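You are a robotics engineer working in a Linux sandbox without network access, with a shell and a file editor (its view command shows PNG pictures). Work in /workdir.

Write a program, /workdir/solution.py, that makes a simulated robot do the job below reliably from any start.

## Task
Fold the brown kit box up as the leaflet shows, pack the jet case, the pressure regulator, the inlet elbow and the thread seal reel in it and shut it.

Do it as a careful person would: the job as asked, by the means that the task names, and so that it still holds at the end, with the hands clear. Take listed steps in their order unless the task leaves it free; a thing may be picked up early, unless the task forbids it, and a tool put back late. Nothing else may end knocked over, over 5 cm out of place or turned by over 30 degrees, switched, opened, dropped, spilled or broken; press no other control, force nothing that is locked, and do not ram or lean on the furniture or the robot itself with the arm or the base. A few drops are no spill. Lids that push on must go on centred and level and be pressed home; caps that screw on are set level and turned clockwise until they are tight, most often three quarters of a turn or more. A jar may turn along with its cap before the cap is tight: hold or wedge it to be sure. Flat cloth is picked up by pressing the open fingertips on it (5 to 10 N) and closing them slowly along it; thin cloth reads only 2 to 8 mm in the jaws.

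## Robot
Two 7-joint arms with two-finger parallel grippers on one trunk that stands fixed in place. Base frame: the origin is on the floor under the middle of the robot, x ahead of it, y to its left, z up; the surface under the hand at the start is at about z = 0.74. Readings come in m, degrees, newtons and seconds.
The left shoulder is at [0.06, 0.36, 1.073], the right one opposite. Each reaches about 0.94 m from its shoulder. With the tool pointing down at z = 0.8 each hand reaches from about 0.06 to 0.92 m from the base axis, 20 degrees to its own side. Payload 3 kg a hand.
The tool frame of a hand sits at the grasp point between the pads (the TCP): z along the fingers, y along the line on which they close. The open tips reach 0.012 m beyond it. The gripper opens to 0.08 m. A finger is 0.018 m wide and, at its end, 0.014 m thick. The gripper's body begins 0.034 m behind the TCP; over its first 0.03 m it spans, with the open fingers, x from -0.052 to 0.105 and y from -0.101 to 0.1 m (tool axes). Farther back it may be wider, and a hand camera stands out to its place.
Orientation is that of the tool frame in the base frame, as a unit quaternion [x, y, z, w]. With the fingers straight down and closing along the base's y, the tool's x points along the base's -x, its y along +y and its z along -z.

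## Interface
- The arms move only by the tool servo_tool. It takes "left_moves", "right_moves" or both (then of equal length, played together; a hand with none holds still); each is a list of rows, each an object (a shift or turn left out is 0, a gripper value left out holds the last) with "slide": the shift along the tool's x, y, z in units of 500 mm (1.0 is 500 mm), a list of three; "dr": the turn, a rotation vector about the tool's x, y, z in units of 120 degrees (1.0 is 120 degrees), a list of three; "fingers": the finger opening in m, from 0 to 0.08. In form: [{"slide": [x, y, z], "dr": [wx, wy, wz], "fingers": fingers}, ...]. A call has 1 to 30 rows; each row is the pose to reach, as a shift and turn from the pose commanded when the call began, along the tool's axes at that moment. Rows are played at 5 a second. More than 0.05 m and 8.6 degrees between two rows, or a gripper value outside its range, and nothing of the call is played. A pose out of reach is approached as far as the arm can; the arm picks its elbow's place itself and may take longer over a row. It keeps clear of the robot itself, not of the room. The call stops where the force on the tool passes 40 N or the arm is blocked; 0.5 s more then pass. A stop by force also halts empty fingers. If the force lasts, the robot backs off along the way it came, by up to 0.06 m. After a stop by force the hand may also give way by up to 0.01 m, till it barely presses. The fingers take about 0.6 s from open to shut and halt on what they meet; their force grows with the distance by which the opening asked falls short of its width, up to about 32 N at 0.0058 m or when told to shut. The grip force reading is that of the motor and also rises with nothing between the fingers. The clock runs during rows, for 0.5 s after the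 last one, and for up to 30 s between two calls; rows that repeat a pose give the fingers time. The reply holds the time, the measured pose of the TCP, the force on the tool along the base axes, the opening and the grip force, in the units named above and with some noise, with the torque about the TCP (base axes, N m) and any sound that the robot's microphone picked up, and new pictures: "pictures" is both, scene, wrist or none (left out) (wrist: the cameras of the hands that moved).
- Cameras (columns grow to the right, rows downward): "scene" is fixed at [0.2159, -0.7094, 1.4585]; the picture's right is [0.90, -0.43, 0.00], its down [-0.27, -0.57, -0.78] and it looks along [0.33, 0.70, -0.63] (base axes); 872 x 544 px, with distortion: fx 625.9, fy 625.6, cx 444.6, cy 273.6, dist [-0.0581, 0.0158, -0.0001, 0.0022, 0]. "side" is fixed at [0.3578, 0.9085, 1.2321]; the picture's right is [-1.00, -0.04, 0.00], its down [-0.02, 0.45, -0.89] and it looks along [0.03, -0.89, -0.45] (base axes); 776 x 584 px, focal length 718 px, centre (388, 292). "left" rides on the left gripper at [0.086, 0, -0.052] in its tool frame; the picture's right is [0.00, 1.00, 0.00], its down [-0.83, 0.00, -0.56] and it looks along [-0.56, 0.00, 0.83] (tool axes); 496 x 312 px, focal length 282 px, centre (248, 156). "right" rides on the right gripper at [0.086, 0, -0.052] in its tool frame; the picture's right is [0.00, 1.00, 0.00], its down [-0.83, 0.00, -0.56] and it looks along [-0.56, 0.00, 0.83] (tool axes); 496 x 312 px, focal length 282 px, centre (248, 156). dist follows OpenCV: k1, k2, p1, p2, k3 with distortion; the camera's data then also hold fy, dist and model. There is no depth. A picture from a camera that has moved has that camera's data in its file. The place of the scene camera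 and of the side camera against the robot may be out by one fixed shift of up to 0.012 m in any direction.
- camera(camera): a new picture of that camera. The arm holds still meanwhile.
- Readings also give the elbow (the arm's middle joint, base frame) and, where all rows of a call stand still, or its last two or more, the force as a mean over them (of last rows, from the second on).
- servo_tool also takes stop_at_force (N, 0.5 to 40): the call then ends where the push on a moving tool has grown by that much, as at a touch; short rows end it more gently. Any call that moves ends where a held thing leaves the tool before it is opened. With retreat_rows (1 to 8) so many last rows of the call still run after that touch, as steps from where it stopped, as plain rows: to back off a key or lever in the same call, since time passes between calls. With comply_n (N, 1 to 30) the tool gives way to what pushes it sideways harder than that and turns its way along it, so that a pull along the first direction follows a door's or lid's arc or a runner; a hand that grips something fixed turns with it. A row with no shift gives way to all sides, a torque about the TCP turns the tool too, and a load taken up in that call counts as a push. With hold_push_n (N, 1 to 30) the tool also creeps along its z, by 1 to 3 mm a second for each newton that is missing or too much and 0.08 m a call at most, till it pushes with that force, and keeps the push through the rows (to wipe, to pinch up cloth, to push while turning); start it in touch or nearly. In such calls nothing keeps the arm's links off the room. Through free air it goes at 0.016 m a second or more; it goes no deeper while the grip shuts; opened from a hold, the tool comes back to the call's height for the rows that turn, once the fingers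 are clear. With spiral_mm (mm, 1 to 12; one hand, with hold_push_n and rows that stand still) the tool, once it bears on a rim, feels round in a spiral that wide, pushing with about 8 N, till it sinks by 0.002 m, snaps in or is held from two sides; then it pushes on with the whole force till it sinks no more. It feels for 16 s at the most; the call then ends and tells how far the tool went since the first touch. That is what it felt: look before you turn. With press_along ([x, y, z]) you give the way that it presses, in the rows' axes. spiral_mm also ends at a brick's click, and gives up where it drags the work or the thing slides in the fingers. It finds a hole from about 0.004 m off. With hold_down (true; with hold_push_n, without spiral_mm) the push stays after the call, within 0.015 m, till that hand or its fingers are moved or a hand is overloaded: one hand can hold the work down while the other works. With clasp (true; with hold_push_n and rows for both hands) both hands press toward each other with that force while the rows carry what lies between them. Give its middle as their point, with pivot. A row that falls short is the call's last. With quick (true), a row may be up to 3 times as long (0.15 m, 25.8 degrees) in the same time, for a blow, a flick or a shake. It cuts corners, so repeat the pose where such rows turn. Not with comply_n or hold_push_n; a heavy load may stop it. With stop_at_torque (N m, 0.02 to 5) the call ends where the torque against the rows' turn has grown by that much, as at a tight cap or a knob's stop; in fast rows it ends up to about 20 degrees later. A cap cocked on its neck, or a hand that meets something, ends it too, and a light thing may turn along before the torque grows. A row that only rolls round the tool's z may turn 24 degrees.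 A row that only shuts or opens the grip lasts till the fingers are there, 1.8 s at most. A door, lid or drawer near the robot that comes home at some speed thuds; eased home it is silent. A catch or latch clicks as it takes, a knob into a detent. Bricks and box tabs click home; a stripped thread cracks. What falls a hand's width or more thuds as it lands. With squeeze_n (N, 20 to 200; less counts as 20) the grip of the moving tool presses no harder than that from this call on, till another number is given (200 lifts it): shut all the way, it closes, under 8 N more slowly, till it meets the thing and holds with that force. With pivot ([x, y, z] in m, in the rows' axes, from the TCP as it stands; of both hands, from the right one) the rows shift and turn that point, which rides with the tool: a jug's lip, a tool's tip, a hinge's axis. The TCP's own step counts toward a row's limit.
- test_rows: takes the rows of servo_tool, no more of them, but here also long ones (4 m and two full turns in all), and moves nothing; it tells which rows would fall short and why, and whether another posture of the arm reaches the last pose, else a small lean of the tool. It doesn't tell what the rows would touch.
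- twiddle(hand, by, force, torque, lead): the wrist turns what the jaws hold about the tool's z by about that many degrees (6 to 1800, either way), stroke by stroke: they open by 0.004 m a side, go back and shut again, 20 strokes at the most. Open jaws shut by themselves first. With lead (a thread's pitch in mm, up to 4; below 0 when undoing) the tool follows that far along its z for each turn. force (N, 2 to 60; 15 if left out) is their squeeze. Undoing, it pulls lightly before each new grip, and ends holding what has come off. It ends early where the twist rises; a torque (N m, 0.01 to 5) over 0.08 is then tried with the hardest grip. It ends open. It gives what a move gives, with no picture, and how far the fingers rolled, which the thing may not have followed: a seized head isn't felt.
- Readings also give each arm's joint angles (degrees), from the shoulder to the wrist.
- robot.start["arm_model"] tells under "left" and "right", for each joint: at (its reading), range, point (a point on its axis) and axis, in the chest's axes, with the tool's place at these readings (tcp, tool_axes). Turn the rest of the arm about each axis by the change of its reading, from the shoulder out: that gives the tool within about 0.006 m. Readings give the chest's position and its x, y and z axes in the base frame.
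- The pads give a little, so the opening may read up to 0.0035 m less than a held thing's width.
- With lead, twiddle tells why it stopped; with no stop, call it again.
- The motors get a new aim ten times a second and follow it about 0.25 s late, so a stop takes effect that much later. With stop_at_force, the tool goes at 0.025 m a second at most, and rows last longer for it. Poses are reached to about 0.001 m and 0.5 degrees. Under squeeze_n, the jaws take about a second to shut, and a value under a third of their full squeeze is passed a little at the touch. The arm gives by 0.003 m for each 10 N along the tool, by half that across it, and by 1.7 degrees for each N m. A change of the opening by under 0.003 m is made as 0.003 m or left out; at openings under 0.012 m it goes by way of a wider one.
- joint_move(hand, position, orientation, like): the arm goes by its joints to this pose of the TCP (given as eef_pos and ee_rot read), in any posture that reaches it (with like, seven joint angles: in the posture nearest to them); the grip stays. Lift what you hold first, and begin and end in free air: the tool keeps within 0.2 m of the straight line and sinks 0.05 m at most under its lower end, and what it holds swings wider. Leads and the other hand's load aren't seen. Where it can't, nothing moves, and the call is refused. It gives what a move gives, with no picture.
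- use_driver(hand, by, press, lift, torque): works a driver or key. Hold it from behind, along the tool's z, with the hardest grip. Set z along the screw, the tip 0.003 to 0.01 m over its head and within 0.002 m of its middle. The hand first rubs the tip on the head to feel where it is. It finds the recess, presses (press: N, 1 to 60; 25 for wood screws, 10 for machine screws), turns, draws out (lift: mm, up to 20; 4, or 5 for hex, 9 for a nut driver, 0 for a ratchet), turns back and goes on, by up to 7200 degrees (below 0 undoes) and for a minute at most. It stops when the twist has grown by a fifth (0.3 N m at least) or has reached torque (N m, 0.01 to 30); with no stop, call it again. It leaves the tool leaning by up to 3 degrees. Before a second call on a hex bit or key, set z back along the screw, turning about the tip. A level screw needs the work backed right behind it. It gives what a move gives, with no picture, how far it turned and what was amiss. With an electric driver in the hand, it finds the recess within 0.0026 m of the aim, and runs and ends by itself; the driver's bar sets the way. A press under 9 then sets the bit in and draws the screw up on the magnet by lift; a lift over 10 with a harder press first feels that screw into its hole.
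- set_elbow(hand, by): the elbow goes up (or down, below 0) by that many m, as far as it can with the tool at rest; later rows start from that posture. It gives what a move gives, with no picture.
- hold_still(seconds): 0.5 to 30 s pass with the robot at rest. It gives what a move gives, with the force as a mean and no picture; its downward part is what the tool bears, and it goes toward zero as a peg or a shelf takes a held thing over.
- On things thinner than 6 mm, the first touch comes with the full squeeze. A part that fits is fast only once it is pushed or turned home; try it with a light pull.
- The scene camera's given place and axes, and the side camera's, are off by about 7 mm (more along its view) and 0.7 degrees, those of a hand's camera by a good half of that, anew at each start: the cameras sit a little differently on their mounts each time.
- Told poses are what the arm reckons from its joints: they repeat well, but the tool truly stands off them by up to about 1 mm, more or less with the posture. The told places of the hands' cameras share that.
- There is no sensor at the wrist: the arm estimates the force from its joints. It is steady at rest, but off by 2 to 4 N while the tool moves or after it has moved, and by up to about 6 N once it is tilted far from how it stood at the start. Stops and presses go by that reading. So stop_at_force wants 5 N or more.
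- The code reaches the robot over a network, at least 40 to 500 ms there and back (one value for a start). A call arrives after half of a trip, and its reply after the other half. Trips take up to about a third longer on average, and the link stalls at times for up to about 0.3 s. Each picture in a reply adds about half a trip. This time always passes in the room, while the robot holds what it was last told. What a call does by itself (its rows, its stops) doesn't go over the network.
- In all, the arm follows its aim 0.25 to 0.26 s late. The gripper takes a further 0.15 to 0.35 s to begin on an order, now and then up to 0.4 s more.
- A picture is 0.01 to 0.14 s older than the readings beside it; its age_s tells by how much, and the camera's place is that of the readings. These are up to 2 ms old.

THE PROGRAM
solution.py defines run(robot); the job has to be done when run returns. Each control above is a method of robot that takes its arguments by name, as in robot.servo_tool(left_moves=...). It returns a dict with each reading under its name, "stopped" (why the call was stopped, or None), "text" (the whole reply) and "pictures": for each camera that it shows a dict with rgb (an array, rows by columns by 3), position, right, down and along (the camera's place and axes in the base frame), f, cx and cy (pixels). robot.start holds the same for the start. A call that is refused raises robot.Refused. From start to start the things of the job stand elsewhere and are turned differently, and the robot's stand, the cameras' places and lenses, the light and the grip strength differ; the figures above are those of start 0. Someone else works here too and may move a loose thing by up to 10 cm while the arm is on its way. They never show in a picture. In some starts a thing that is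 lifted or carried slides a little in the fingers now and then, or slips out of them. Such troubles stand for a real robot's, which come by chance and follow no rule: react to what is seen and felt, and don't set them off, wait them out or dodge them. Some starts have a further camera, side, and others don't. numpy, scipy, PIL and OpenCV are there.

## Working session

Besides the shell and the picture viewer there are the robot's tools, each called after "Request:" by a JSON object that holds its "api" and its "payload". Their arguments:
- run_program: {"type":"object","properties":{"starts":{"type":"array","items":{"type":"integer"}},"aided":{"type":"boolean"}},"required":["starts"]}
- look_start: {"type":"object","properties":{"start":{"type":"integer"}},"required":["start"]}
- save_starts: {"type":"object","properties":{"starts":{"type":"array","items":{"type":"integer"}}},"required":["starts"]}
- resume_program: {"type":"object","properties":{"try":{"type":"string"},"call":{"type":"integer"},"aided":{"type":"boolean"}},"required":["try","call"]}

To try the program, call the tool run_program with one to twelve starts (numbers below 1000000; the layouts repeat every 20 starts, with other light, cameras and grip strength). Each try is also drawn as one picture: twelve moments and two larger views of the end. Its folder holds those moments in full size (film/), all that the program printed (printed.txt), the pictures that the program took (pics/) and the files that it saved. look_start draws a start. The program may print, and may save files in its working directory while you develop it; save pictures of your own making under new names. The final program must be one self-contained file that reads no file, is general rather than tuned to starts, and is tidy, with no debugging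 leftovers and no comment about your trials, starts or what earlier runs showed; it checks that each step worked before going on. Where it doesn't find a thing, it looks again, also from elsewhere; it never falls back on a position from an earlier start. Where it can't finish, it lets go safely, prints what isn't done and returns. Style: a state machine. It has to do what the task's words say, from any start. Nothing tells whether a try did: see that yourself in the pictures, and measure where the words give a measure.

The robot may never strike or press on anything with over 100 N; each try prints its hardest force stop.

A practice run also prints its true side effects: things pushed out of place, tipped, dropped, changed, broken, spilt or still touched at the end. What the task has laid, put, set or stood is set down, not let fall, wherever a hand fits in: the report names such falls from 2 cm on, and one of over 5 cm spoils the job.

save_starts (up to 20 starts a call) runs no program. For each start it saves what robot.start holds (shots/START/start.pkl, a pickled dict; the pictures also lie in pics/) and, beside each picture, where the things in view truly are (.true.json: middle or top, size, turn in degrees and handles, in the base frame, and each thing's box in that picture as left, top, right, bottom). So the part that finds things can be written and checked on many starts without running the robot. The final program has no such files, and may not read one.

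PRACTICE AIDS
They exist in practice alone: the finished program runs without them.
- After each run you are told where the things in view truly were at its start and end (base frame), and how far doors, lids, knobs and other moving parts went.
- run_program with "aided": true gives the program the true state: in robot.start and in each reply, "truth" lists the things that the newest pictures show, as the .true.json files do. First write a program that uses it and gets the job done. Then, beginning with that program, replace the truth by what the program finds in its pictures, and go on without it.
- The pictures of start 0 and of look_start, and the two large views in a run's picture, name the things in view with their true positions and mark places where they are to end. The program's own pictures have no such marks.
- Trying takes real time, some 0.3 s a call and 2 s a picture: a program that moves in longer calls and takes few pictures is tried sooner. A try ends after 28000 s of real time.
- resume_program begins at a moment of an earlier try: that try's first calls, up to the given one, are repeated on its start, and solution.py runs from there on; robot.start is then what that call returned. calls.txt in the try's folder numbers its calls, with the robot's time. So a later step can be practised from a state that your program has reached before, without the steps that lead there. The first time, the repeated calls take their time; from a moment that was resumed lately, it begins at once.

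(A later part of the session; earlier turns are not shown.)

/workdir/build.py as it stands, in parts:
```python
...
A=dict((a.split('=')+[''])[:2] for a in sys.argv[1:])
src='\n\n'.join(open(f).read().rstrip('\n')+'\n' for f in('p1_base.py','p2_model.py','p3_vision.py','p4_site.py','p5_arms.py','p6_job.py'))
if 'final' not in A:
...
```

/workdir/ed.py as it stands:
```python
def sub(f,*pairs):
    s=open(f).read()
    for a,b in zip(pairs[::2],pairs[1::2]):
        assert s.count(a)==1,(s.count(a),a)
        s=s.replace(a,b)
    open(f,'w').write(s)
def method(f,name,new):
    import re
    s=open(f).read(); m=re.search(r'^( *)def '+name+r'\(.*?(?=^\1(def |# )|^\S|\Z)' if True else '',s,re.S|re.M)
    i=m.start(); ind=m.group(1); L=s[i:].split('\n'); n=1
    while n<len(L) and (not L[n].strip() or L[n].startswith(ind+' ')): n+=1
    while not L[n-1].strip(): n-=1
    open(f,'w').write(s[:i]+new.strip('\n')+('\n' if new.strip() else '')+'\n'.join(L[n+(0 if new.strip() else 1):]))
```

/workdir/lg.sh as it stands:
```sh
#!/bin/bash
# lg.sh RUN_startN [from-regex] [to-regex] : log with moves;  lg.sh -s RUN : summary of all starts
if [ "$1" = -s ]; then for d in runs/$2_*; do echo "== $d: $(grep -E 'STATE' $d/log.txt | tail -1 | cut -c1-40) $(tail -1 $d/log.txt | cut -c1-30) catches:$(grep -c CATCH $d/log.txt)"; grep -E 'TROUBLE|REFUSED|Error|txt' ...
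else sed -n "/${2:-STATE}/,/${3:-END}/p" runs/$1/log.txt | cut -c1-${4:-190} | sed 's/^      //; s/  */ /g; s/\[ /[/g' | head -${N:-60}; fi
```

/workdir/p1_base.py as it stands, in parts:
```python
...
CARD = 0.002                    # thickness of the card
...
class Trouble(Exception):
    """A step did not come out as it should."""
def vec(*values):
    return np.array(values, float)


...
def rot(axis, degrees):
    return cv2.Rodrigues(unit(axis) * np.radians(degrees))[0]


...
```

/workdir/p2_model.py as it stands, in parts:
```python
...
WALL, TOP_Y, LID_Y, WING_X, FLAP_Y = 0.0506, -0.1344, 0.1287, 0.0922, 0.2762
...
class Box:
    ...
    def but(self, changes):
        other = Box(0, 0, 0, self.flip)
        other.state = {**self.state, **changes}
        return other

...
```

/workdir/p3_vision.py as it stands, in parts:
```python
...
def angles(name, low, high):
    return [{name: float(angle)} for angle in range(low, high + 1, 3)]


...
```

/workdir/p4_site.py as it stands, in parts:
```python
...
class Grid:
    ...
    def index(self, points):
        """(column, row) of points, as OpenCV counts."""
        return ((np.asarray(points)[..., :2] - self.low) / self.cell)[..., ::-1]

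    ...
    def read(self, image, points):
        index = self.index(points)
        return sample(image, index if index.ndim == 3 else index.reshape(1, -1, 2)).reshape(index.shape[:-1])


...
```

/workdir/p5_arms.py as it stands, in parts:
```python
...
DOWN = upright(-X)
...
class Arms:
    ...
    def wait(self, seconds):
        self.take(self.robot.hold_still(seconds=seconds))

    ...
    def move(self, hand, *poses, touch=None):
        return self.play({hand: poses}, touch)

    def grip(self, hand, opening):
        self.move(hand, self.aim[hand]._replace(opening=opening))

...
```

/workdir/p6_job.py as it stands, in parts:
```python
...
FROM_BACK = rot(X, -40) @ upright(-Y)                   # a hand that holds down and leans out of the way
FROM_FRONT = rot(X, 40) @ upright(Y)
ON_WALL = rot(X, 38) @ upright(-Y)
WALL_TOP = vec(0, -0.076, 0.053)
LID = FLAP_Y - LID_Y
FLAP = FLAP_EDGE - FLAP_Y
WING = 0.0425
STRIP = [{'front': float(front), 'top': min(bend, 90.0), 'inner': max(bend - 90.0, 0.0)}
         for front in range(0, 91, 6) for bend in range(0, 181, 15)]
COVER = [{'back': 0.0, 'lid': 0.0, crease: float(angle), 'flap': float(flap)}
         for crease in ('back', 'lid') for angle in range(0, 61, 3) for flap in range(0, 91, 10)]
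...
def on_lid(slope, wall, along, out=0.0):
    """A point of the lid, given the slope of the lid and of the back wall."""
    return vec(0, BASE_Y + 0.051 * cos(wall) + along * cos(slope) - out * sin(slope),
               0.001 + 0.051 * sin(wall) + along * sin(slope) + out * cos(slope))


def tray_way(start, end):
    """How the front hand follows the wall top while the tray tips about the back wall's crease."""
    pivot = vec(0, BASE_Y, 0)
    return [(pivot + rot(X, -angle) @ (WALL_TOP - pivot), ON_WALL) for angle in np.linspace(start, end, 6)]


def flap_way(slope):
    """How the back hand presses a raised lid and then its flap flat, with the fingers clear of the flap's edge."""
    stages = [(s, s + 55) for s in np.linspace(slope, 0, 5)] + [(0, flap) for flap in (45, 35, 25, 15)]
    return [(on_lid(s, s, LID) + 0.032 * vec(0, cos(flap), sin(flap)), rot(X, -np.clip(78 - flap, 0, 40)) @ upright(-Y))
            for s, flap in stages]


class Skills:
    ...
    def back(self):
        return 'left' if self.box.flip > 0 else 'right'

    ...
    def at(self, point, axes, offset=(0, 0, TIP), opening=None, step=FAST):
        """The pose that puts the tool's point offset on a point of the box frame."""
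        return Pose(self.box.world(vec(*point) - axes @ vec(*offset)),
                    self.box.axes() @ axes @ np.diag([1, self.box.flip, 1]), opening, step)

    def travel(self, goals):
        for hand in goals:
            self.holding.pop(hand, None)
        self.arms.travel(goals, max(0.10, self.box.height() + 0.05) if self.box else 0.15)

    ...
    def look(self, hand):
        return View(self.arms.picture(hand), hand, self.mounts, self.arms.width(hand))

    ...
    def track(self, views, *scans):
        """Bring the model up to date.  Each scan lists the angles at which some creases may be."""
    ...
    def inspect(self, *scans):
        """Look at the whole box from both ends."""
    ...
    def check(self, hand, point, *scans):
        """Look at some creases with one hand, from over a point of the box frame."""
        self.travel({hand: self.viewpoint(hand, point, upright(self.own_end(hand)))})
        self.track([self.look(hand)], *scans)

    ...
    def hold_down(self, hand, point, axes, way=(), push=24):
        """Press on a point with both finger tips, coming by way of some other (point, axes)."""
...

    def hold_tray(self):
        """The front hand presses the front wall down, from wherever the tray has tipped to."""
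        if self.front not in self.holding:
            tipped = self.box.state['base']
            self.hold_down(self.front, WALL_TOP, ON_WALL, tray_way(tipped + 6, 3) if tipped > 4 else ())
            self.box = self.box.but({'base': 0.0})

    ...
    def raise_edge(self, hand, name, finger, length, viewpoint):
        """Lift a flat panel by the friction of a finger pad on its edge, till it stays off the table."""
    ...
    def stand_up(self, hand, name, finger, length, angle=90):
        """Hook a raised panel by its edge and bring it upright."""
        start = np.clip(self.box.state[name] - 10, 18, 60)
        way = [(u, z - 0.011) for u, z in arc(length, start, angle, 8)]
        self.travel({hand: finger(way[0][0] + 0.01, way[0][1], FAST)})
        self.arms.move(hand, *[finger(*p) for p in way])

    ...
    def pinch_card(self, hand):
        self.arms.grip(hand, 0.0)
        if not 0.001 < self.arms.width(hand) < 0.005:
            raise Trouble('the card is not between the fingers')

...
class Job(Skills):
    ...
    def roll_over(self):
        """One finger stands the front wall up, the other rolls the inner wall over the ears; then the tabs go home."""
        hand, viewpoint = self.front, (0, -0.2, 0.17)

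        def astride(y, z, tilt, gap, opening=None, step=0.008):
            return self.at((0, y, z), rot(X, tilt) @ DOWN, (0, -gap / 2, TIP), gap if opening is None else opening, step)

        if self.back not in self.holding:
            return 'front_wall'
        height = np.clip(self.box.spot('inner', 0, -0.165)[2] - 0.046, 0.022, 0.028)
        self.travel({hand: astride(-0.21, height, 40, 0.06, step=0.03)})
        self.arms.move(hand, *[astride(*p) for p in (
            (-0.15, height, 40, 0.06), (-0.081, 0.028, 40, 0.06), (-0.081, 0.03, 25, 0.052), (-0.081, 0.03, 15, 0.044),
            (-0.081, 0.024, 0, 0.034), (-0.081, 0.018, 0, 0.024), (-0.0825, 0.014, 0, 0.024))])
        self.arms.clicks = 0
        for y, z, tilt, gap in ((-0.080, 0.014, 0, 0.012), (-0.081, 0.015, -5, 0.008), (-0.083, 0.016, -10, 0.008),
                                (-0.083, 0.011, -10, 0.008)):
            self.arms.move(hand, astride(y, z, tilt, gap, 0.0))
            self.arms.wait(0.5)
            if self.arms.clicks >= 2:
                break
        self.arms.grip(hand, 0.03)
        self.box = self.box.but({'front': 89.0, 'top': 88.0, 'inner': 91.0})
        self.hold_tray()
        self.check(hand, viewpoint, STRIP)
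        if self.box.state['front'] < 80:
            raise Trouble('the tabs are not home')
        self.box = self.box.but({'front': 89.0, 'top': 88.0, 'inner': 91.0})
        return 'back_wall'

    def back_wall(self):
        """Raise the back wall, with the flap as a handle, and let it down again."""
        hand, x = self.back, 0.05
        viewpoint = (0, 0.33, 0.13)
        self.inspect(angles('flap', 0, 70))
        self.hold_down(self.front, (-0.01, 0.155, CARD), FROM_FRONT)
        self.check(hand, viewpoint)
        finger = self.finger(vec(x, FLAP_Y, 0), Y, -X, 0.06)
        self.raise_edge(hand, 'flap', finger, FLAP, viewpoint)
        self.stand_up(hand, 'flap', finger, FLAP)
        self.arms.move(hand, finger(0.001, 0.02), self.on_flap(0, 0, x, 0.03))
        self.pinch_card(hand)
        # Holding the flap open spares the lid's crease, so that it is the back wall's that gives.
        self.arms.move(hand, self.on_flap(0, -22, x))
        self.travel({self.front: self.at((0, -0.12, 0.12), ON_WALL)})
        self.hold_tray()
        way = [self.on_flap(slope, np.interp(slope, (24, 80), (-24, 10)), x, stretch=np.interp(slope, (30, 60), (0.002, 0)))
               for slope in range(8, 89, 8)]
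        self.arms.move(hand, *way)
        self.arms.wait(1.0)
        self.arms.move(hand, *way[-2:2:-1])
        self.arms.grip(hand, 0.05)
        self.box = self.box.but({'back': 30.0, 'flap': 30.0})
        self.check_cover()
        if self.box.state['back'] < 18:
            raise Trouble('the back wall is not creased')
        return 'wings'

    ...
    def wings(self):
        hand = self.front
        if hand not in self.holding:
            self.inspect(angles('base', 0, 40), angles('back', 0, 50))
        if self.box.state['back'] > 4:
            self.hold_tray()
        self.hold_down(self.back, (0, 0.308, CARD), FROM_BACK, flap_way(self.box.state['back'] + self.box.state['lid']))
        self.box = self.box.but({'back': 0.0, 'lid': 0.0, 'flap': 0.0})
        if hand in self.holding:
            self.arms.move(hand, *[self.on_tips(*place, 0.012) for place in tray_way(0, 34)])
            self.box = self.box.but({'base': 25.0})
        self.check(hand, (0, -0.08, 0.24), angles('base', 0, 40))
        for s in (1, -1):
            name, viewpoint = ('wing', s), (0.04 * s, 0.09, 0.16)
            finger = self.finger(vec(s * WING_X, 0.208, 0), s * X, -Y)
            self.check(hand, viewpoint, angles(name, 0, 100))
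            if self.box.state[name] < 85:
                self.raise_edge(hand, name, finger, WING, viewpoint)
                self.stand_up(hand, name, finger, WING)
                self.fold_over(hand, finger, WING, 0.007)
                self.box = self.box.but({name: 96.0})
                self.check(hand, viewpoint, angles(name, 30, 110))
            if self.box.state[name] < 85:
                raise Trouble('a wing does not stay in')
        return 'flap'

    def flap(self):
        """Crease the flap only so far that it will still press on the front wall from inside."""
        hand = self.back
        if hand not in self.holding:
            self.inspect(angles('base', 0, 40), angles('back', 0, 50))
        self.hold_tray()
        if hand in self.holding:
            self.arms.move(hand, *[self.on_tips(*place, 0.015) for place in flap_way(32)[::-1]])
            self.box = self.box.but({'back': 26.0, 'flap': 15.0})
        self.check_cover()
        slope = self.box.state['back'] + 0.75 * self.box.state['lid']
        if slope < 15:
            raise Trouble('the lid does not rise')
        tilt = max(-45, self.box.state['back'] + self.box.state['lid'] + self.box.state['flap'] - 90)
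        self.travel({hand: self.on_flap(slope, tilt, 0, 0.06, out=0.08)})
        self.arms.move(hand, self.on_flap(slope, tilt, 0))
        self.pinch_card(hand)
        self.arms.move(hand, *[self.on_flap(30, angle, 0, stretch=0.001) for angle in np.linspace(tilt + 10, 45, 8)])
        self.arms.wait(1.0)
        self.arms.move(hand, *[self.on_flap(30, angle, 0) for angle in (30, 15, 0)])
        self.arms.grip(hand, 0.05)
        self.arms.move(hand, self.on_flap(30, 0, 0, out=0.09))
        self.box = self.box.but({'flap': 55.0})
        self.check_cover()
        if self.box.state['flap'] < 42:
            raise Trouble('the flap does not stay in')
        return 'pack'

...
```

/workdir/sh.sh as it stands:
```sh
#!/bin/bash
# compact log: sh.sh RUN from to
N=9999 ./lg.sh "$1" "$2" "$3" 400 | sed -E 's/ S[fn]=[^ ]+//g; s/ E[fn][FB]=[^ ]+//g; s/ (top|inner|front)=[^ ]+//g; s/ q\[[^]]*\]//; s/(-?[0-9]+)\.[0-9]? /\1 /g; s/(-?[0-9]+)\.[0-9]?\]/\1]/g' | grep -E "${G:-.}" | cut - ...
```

```bash
cd /workdir && python3 - <<'E'
from ed import *
f='p6_job.py'
method(f,'tray_way','')
method(f,'hold_tray','''
    def hold_tray(self):
        """The front hand presses the front wall down."""
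        if self.front not in self.holding:
            self.hold_down(self.front, WALL_TOP, ON_WALL, push=22)
''')
method(f,'check_cover','')
method(f,'on_flap','''
    def on_flap(self, slope, tilt, opening=None, out=0.03, stretch=0.0):
        """The pose that pinches the flap, tilted toward the tray, with lid and back wall at that slope."""
        lean = rot(X, tilt)
        return self.at(on_lid(slope, slope, LID + stretch) + lean @ Z * out + X * HANDLE_X, lean @ DOWN, (0, 0, 0), opening, 0.02)

    def lift_cover(self):
        """Take the flap as a handle, raise the back wall with it and let it down as far as it springs back."""
        hand, viewpoint = self.back, (0, 0.33, 0.13)
        self.inspect(COVER)
        if self.box.state['back'] + self.box.state['lid'] > 10:
            self.flatten_cover()
        self.hold_down(self.front, (-0.01, 0.155, CARD), FROM_FRONT)
        self.box = self.box.but({'back': 0.0, 'lid': 0.0})
        self.check(hand, viewpoint, angles('flap', 0, 70))
        finger = self.finger(vec(HANDLE_X, FLAP_Y, 0), Y, -X, 0.06)
        self.raise_edge(hand, 'flap', finger, FLAP, viewpoint)
        self.stand_up(hand, 'flap', finger, FLAP)
        self.arms.move(hand, finger(0.001, 0.02), self.on_flap(0, 0, 0.03))
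        self.pinch_card(hand)
        # Holding the flap open spares the lid's crease, so that it is the back wall's that gives.
        self.arms.move(hand, self.on_flap(0, -22))
        self.travel({self.front: self.at((0, -0.12, 0.12), ON_WALL)})
        self.hold_tray()
        way = [self.on_flap(slope, np.interp(slope, (24, 80), (-24, 10)), stretch=np.interp(slope, (30, 60), (0.002, 0)))
               for slope in range(8, 89, 8)]
        self.arms.move(hand, *way)
        self.arms.wait(1.0)
        self.arms.move(hand, *way[-2:2:-1])
        self.box = self.box.but({'back': 30.0, 'flap': 36.0})

    def flatten_cover(self):
        """The back hand presses lid and flap onto the table and stays on the flap."""
        slope = self.box.state['back'] + self.box.state['lid']
        if slope > 4:
            self.hold_tray()
        self.hold_down(self.back, (0, 0.308, CARD), FROM_BACK, flap_way(slope), 26)
        self.box = self.box.but({'back': 0.0, 'lid': 0.0, 'flap': 0.0})

    def check_cover(self):
        """Let go of the flap and look at back wall, lid and flap from the near side."""
        self.arms.grip(self.back, 0.05)
        self.travel({self.back: self.viewpoint(self.back, (-0.07, 0.19, 0.23), DOWN)})
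        self.track([self.look(self.back)], COVER)
        if self.box.state['back'] < 18:
            raise Trouble('the back wall is not creased')
''')
method(f,'back_wall','''
    def back_wall(self):
        self.lift_cover()
        self.check_cover()
        return 'wings'
''')
s=open(f).read()
a=s.index("        if hand not in self.holding:\n            self.inspect(angles('base', 0, 40), angles('back', 0, 50))\n        if self.box.state['back'] > 4"); b=s.index("        for s in (1, -1):\n            name, viewpoint = ('wing', s)")
s=s[:a]+"        if hand not in self.holding:\n            self.inspect(COVER, *[angles(('wing', s), 0, 100) for s in (1, -1)])\n        self.flatten_cover()\n"+s[b:]
s=s.replace("WING = 0.0425\n","WING = 0.0425\nHANDLE_X = 0.05                                         # where the flap is pinched\n")
open(f,'w').write(s)
method(f,'flap','''
    def flap(self):
        """Crease the flap only so far that it will still press on the front wall from inside."""
        self.lift_cover()
        self.arms.move(self.back, *[self.on_flap(30, tilt, stretch=0.001) for tilt in range(-11, 46, 8)])
        self.arms.wait(1.0)
        self.arms.move(self.back, *[self.on_flap(30, tilt) for tilt in (30, 15, 0)])
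        self.box = self.box.but({'flap': 55.0})
        self.check_cover()
        if self.box.state['flap'] < 42:
            raise Trouble('the flap does not stay in')
        return 'pack'
''')
E
python3 build.py resume=060_start3:358 peek=back_wall,wings,flap,pack,shut,verify max=0
```

```text
runs/060_start3/state_358_flap.b64
```

Request:
{"api": "resume_program", "payload": {"try": "060_start3", "call": 358, "aided": true}}

```text
start 3: the program ran to its end; ended at 868 s after 146 calls; force stops 0; side effects: none; picture: runs/061_start3/film.png
truly, at the start (base frame, m): brown kit box middle [0.452, -0.16, 0.741], turned -12.0 degrees; jet case middle [0.412, -0.441, 0.75], turned -152.0 degrees; brown kit box inside top [0.452, -0.159, 0.742], turned -12.0 degrees; pressure regulator middle [0.648, -0.521, 0.751], turned -42.0 degrees; inlet elbow middle [0.393, 0.168, 0.75], turned 80.0 degrees; thread seal reel middle [0.458, 0.314, 0.749], turned 142.0 degrees; brown kit box lid middle [0.494, 0.038, 0.741], turned to 0.0 degrees (shut 90.0, open 0.0); brown kit box right lid wing middle [0.604, 0.018, 0.741], turned to 0.0 degrees (shut 90.0, open 0.0); brown kit box lid flap middle [0.513, 0.131, 0.741], turned to 0.0 degrees (shut 90.0, open 0.0); brown kit box back wall middle [0.473, -0.059, 0.741], turned to -0.0 degrees (shut 90.0, open 0.0); brown kit box left lid wing middle [0.385, 0.064, 0.741], turned to 0.0 degrees (shut 90.0, open 0.0); brown kit box right back ear middle [0.592, -0.085, 0.741], turned to 0.0 degrees (shut 90.0, open 0.0); leaflet middle [0.754, -0.083, 0.873], turned -87.0 degrees; brown kit box inner wall middle [0.419, -0.316, 0.741], turned to -0.0 degrees (shut 90.0, open 0.0); brown kit box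 left back ear middle [0.354, -0.034, 0.741], turned to 0.0 degrees (shut 90.0, open 0.0); brown kit box wall top middle [0.424, -0.289, 0.741], turned to -0.0 degrees (shut 90.0, open 0.0)
truly, at the end (base frame, m): jet case middle [0.396, -0.072, 0.752], turned -179.0 degrees; pressure regulator middle [0.484, -0.072, 0.753], turned 1.0 degrees; brown kit box wall top middle [0.442, -0.121, 0.792], turned to 84.9 degrees (shut 90.0, open 0.0); brown kit box front wall middle [0.442, -0.124, 0.767], turned to 89.5 degrees (shut 90.0, open 0.0); brown kit box inner wall middle [0.442, -0.118, 0.767], turned to 94.3 degrees (shut 90.0, open 0.0); brown kit box lid flap middle [0.442, -0.114, 0.764], turned to 85.1 degrees (shut 90.0, open 0.0)
truly, parts that move: brown kit box lid turns from 90 (shut) to 0 (open) degrees: 0 at the start, -4.2 to 94.7 on the way, 94.7 at the end; brown kit box right lid wing turns from 90 (shut) to 0 (open) degrees: 0 at the start, 0 to 172 on the way, 96.9 at the end; brown kit box lid flap turns from 90 (shut) to 0 (open) degrees: 0 at the start, -0.1 to 105.2 on the way, 85.1 at the end; brown kit box back wall turns from 90 (shut) to 0 (open) degrees: -0 at the start, -0 to 90.5 on the way, 87.7 at the end; brown kit box left lid wing turns from 90 (shut) to 0 (open) degrees: 0 at the start, 0 to 171.4 on the way, 96.4 at the end; brown kit box right back ear turns from 90 (shut) to 0 (open) degrees: 0 at the start, 0 to 91.6 on the way, 89.5 at the end; brown kit box inner wall turns from 90 (shut) to 0 (open) degrees: -0 at the start, -0 to 94.6 on the way, 94.3 at the end; brown kit box left back ear turns from 90 (shut) to 0 (open) degrees: 0 at the start, 0 to 91.4 on the way, 89.5 at the end
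The box is folded, packed and shut.
```

```bash
cd /workdir; N=130 ./sh.sh 061_start3 "STATE" "END" 170
```

```text
#358 t611 STATE flap
#359 t616 s l [-14 306 154] F[1 0 1] w0 B[0.441, -0.044, 0.741]1 WT=85 LF=14 FW=90 IW=95 LLW=97 LS=90 RLW=98 RS=90 LBE=91
#359 t616 s r [-25 -95 172] F[-1 3 0] w0.0
#360 t618 s l [-18 280 172] F[1 0 1] w0 BW=6
#360 t618 s r [-19 -159 172] F[-0 2 -0] w0.0
#361 t619 t l [-19 280 172] F[1 1 0] w0.0
#361 t619 txt ['left hand out of reach, approached as far as the arm can: row 1']
#362 t622 j l [-19 279 172] F[0 0 2] w0.0
#366 t622 fit n385 sh0.000 (0.439,-0.045,1.1) err(-1.7,-1.0,0.1) tilt0 back=2/6 lid=4/-2 flap=9/14 Wf=96/98 Wn=99/97
#367 t628 s r [-12 72 124] F[-0 -1 -0] w79 RBE=91
#368 t630 s r [-9 154 45] F[-1 -1 -0] w79.8
#369 t633 s r [-9 154 17] F[-2 -2 12 ] w79 B[0.441, -0.044, 0.749]1.0
#370 t634 s r [-9 154 17] F[-5 -3 21] w79.8
#371 t636 s l [-0 330 142] F[0 0 1] w0.0
#373 t636 fit n126 sh0.000 (0.441,-0.043,1.3) err(-0.4,0.6,0.3) tilt6 back=0/6 flap=14/14 Wf=98/98 Wn=99/97
#374 t640 s l [49 298 25] F[1 1 1] w59.7
#375 t643 s l [50 295 13] F[1 2 4 ] w59.8
#376 t644 s l [49 287 13] F[-0 3 4] w59.8
#377 t645 s l [49 286 13] F[1 8 4] w60.6
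#378 t646 s l [50 285 13] F[1 14 4] w61.6
#379 t647 s l [50 284 14] F[3 19 5] w62.2
#380 t652 s l [49 297 62] F[0 0 2] w59 LF=25
#381 t655 s l [-0 329 143 ] F[1 0 1] w0.0
#383 t655 fit n125 sh0.000 (0.440,-0.044,1.0) err(-0.8,-0.2,-0.0) tilt6 back=0/6 flap=25/25 Wf=99/98 Wn=98/97
#384 t659 s l [49 298 16] F[0 1 2 ] w60.5
#385 t662 s l [49 248 46] F[0 3 2] w60 LF=87
#386 t664 s l [49 277 30] F[2 0 0] w29 LF=67
#387 t665 s l [50 276 30] F[2 -2 1] w2 LF=90
#388 t666 s l [50 287 29] F[2 -1 1] w2 LF=68
#389 t670 s r [-3 -54 120 ] F[-0 -0 0] w79.8
#390 t673 s r [0 -127 130 ] F[-1 0 -0] w79.8
#391 t674 s r [1 -76 96] F[-1 -0 0 ] w79.8
#392 t677 s r [0 -78 64] F[-3 -6 5] w79 B[0.44, -0.041, 0.741]1 BW=1
#393 t678 s r [0 -78 64] F[-7 -6 16] w79.8
#394 t679 s r [0 -78 64] F[-8 -6 23] w79.8
#395 t684 s l [49 79 228] F[0 1 2] w2 LF=9 L=10 BW=82
#397 t689 s l [50 258 136] F[4 3 4 ] w2 LF=39 L=1 BW=32
#398 t691 s l [49 231 123 ] F[0 3 3] w2 LF=104 BW=29
#400 t695 s l [50 253 131] F[1 7 5] w2 LF=61
#401 t697 s l [50 253 131] F[0 0 1] w49 LF=56
#402 t700 s l [-70 189 241] F[1 0 1] w0.0
#403 t701 t l [-70 189 241] F[0 -0 2] w0.0
#403 t701 txt ['left hand out of reach, approached as far as the arm can: row 1']
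#405 t701 fit n247 sh0.000 (0.439,-0.038,1.3) err(-1.5,0.7,0.3) tilt0 back=31/30 flap=58/56 Wf=98 Wn=99/97
#405 t701 STATE pack
#406 t706 s l [-20 280 226] F[0 0 2] w0.0
#406 t706 s r [-19 -159 227] F[-0 -0 -1] w0.0
#410 t706 fit n458 sh0.000 (0.439,-0.040,1.0) err(-1.9,-1.2,-0.0) tilt0 back=30/30 flap=54/56 Wf=97/98 Wn=98/97
#411 t709 s l [48 459 300] F[1 -0 1] w0 LFE=90
#412 t712 s r [-30 -401 105] F[-0 1 0] w80.0
#414 t712 parts case(0.412,-0.441,28)err[0 0]0
#415 t714 s r [-33 -400 40] F[-0 1 0] w60.0
#416 t716 s r [-33 -399 20] F[-0 0 1] w60.0
#417 t717 s r [-33 -400 20] F[0 0 1] w35.0
#418 t722 s r [-43 -25 97] F[1 0 -0] w35.0
#419 t723 s r [-43 -25 37] F[-0 1 1] w35.0
#420 t725 s r [-43 -25 23] F[-0 -0 1] w35.0
#421 t726 s r [-43 -25 23] F[-0 -0 1] w43.0
#422 t728 s r [-42 -26 103] F[-2 -1 0] w43.0
#422 t728 STATE pack
#423 t731 s l [-20 279 222 ] F[1 1 1] w0.0
#423 t731 s r [-19 -160 223] F[-1 2 0] w0.0
#427 t731 fit n449 sh0.000 (0.439,-0.043,1.2) err(-2.1,-0.9,-0.8) tilt0 back=30/30 flap=54/56 Wf=97/98 Wn=98/97
#428 t734 s l [50 461 300] F[2 0 1] w0.0
#429 t738 s r [201 -484 105] F[-1 1 0] w80.0
#431 t738 parts regulator(0.646,-0.519,138)err[-2 2 ]0
#432 t740 s r [196 -481 40] F[0 0 -0] w64.0
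#433 t741 s r [195 -480 20] F[-0 0 1] w64.0
#434 t743 s r [195 -480 20] F[-0 0 1] w39.4
#435 t749 s r [40 -26 98] F[-0 1 -0] w39.4
#436 t750 s r [41 -26 37] F[-1 2 -0] w39.4
#437 t752 s r [41 -26 22] F[-1 1 1 ] w39.4
#438 t753 s r [40 -26 23 ] F[-1 1 1] w47 B[0.442, -0.047, 0.741]1.0
#439 t754 s r [41 -26 104] F[0 1 -0] w47.4
#439 t754 STATE pack
#440 t758 s l [-20 279 221] F[1 0 2] w0.0
#440 t758 s r [-19 -159 222] F[0 1 0] w0.0
#444 t758 fit n439 sh0.000 (0.440,-0.048,0.5) err(-2.1,-1.1,-0.5) tilt0 back=29/29 flap=54/56 Wf=97/98 Wn=98/97
#445 t761 s r [37 -373 300] F[-0 1 -0] w0.0
#446 t763 j r [37 -372 299] F[-1 1 0] w0.0
#447 t766 s l [143 438 105] F[1 0 1] w80.0
#449 t766 parts elbow(0.570,0.390,96)err[1 0]6
#450 t768 s l [140 438 41] F[0 1 2] w65.9
#451 t770 s l [140 438 20] F[0 -0 2] w65.9
#452 t771 s l [140 438 20] F[0 -0 2] w42.6
#453 t778 s l [-34 83 178] F[0 1 0] w42.6
#454 t779 s l [-40 24 178] F[-0 0 2] w42.6
#455 t782 s l [-40 24 35] F[1 -0 1] w42.6
#456 t783 s l [-40 25 23] F[1 -0 2] w42.4
#456 t783 txt ["stopped in row 5 (left hand): the force on the tool changed by as much as was asked; the commanded pose now lies on the row's line, as far along as the to
#457 t785 s l [-40 25 23] F[1 -0 1] w50.4
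#458 t786 s l [-40 25 102] F[0 0 2] w50.4
#458 t786 STATE pack
#459 t789 s l [-19 278 221] F[1 -0 1] w0.0
#459 t789 s r [-20 -160 220] F[-1 0 -0] w0.0
#463 t789 fit n444 sh0.000 (0.440,-0.048,0.5) err(-2.1,-1.3,-0.5) tilt0 back=29/29 flap=54/56 Wf=97/98 Wn=98/97
#464 t793 s r [37 -372 300] F[-0 1 0] w0.0
#465 t795 s l [24 437 107] F[1 0 1] w79.5
#467 t795 parts reel(0.460,0.389,0)err[1 -0]0
#468 t797 s l [24 436 42] F[1 0 0] w73.6
#469 t799 s l [24 436 22] F[1 0 1] w73.6
#470 t801 s l [24 436 22] F[1 -0 1] w50.9
#471 t807 s l [39 30 180] F[0 0 1] w50.9
#472 t810 s l [39 31 37] F[1 0 1] w50.9
#473 t812 s l [40 31 24] F[1 0 1] w50.9
#473 t812 txt ["stopped in row 5 (left hand): the force on the tool changed by as much as was asked; the commanded pose now lies on the row's line, as far along as the to
#474 t813 s l [40 31 24] F[1 0 1] w58.9
#475 t814 s l [40 31 103] F[1 -1 1] w58.9
#475 t814 STATE pack
#475 t814 STATE shut
#476 t817 s l [-19 280 220 ] F[1 0 2 ] w0.0
#476 t817 s r [-20 -159 220] F[-1 0 0] w0.0
#477 t818 t l [-19 280 220 ] F[1 -0 2 ] w0.0
#477 t818 txt ['left hand out of reach, approached as far as the arm can: row 1']
#478 t821 j l [-19 279 220] F[-0 0 2] w0.0
#482 t821 fit n449 sh0.000 (0.440,-0.048,0.5) err(-1.8,-1.3,-0.5) tilt0 back=29/29 flap=54/56 Wf=97/98 Wn=98/97
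#483 t825 s r [-0 -77 96] F[0 2 -0] w79.5
#484 t828 s r [-0 -76 68] F[-5 -1 13] w79.7
#485 t829 s r [-0 -76 68 ] F[-7 -1 22] w79.7
#486 t833 s l [-0 349 91] F[0 -0 4 ] w69.6
#487 t835 t l [-0 349 91] F[0 1 3 ] w69.6
#487 t835 txt ['left hand out of reach, approached as far as the arm can: row 1']
#488 t841 s l [-0 45 105] F[1 3 3] w69 L=44 BW=90
#489 t842 s r [0 -77 74 ] F[-1 -0 -1] w79.5
#490 t844 s r [-0 -136 89] F[-1 1 -0] w79.5
#491 t846 s l [-0 28 84] F[0 1 3] w69 B[0.442, -0.05, 0.741]1 L=71
#492 t848 s r [-0 -75 69] F[-1 -2 0] w79 LF=101 L=77 BW=86
#493 t850 s l [-0 25 72] F[1 0 4] w69 B[0.442, -0.047, 0.741]1 L=88 LF=91
#493 t850 s r [-0 -80 70] F[-0 2 -0] w79.5
#494 t853 s r [0 -210 129] F[-0 0 0 ] w79.5
```

View /workdir/runs/061_start3/film.png

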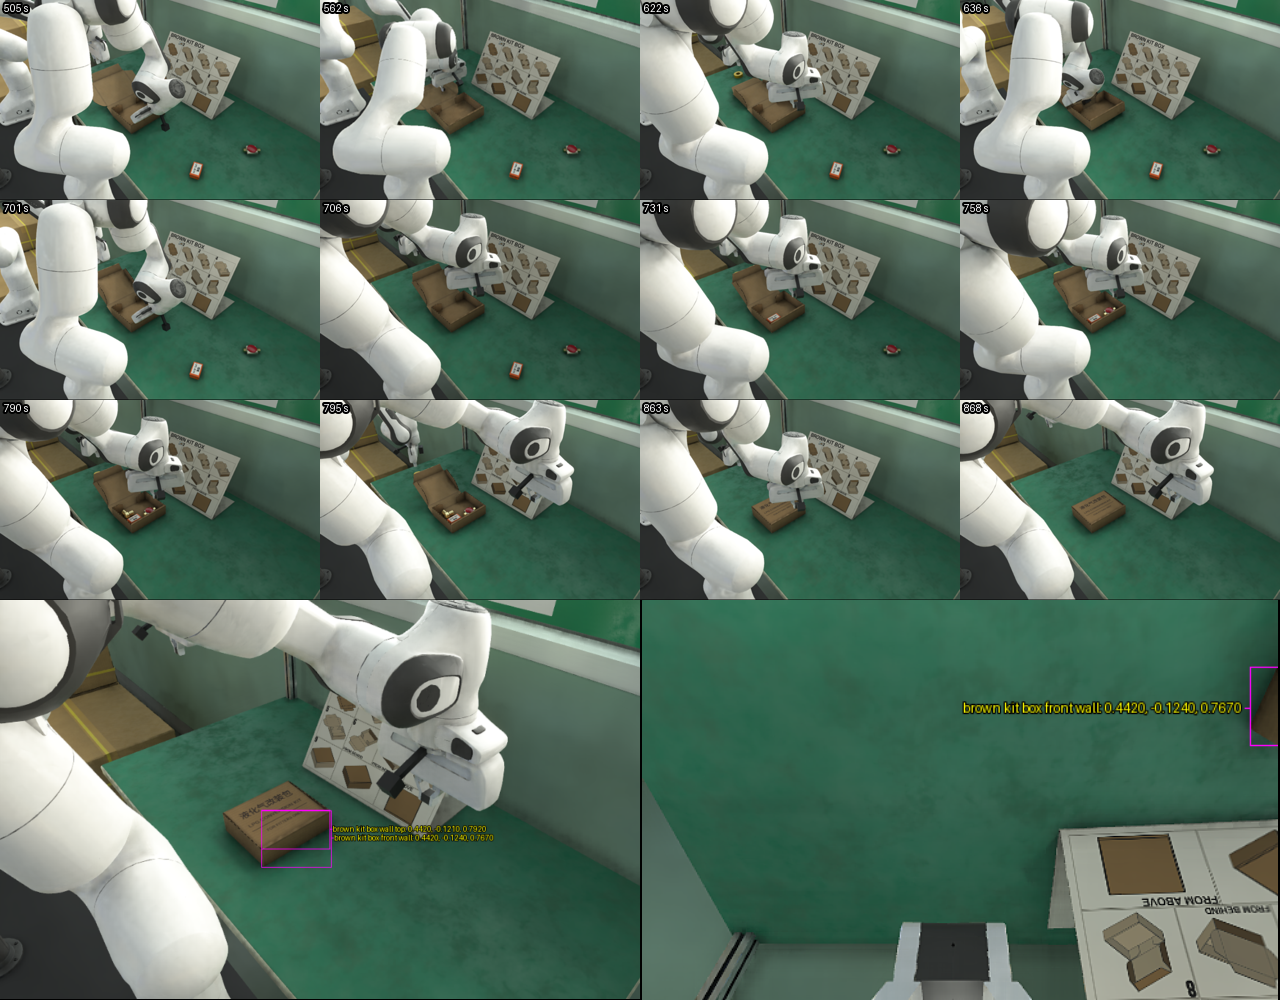

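```bash
cd /workdir; N=400 ./sh.sh 061_start3 "STATE" "END" 170 | tail -14; ls runs/061_start3/film; cat runs/061_start3/printed.txt | tail -3; ls runs/061_start3 | grep -v -E "fit_|state_"
```

```text
#493 t850 s r [-0 -80 70] F[-0 2 -0] w79.5
#494 t853 s r [0 -210 129] F[-0 0 0 ] w79.5
#495 t857 s l [-0 20 64] F[0 0 3] w69 L=95 LF=85
#496 t858 s l [-0 20 84] F[0 1 0] w69.6
#496 t858 STATE verify
#497 t861 s l [-20 280 172] F[1 -0 1] w0.0
#497 t861 s r [-19 -160 171] F[-0 0 -1] w0.0
#498 t863 t l [-20 280 172] F[0 -0 1] w0.0
#498 t863 txt ['left hand out of reach, approached as far as the arm can: row 1']
#502 t863 fit n314 sh0.000 (0.440,-0.047,0.2) err(-1.0,-0.9,0.2) tilt0 back=88/88 lid=91/95 flap=88/85 Wf=92/97 Wn=92/96
#503 t866 s l [40 467 301] F[-0 -1 1] w0.0
#503 t866 s r [38 -373 300] F[-0 0 0] w0.0
#504 t868 j l [40 467 300 ] F[0 -0 3] w0.0
#504 t868 END
00_505s.png
01_562s.png
02_622s.png
03_636s.png
04_701s.png
05_706s.png
06_731s.png
07_758s.png
08_790s.png
09_795s.png
10_863s.png
11_868s.png
The box is folded, packed and shut.
calls.txt
film
film.png
log.txt
pics
printed.txt
snap.pkl
solution.py
```

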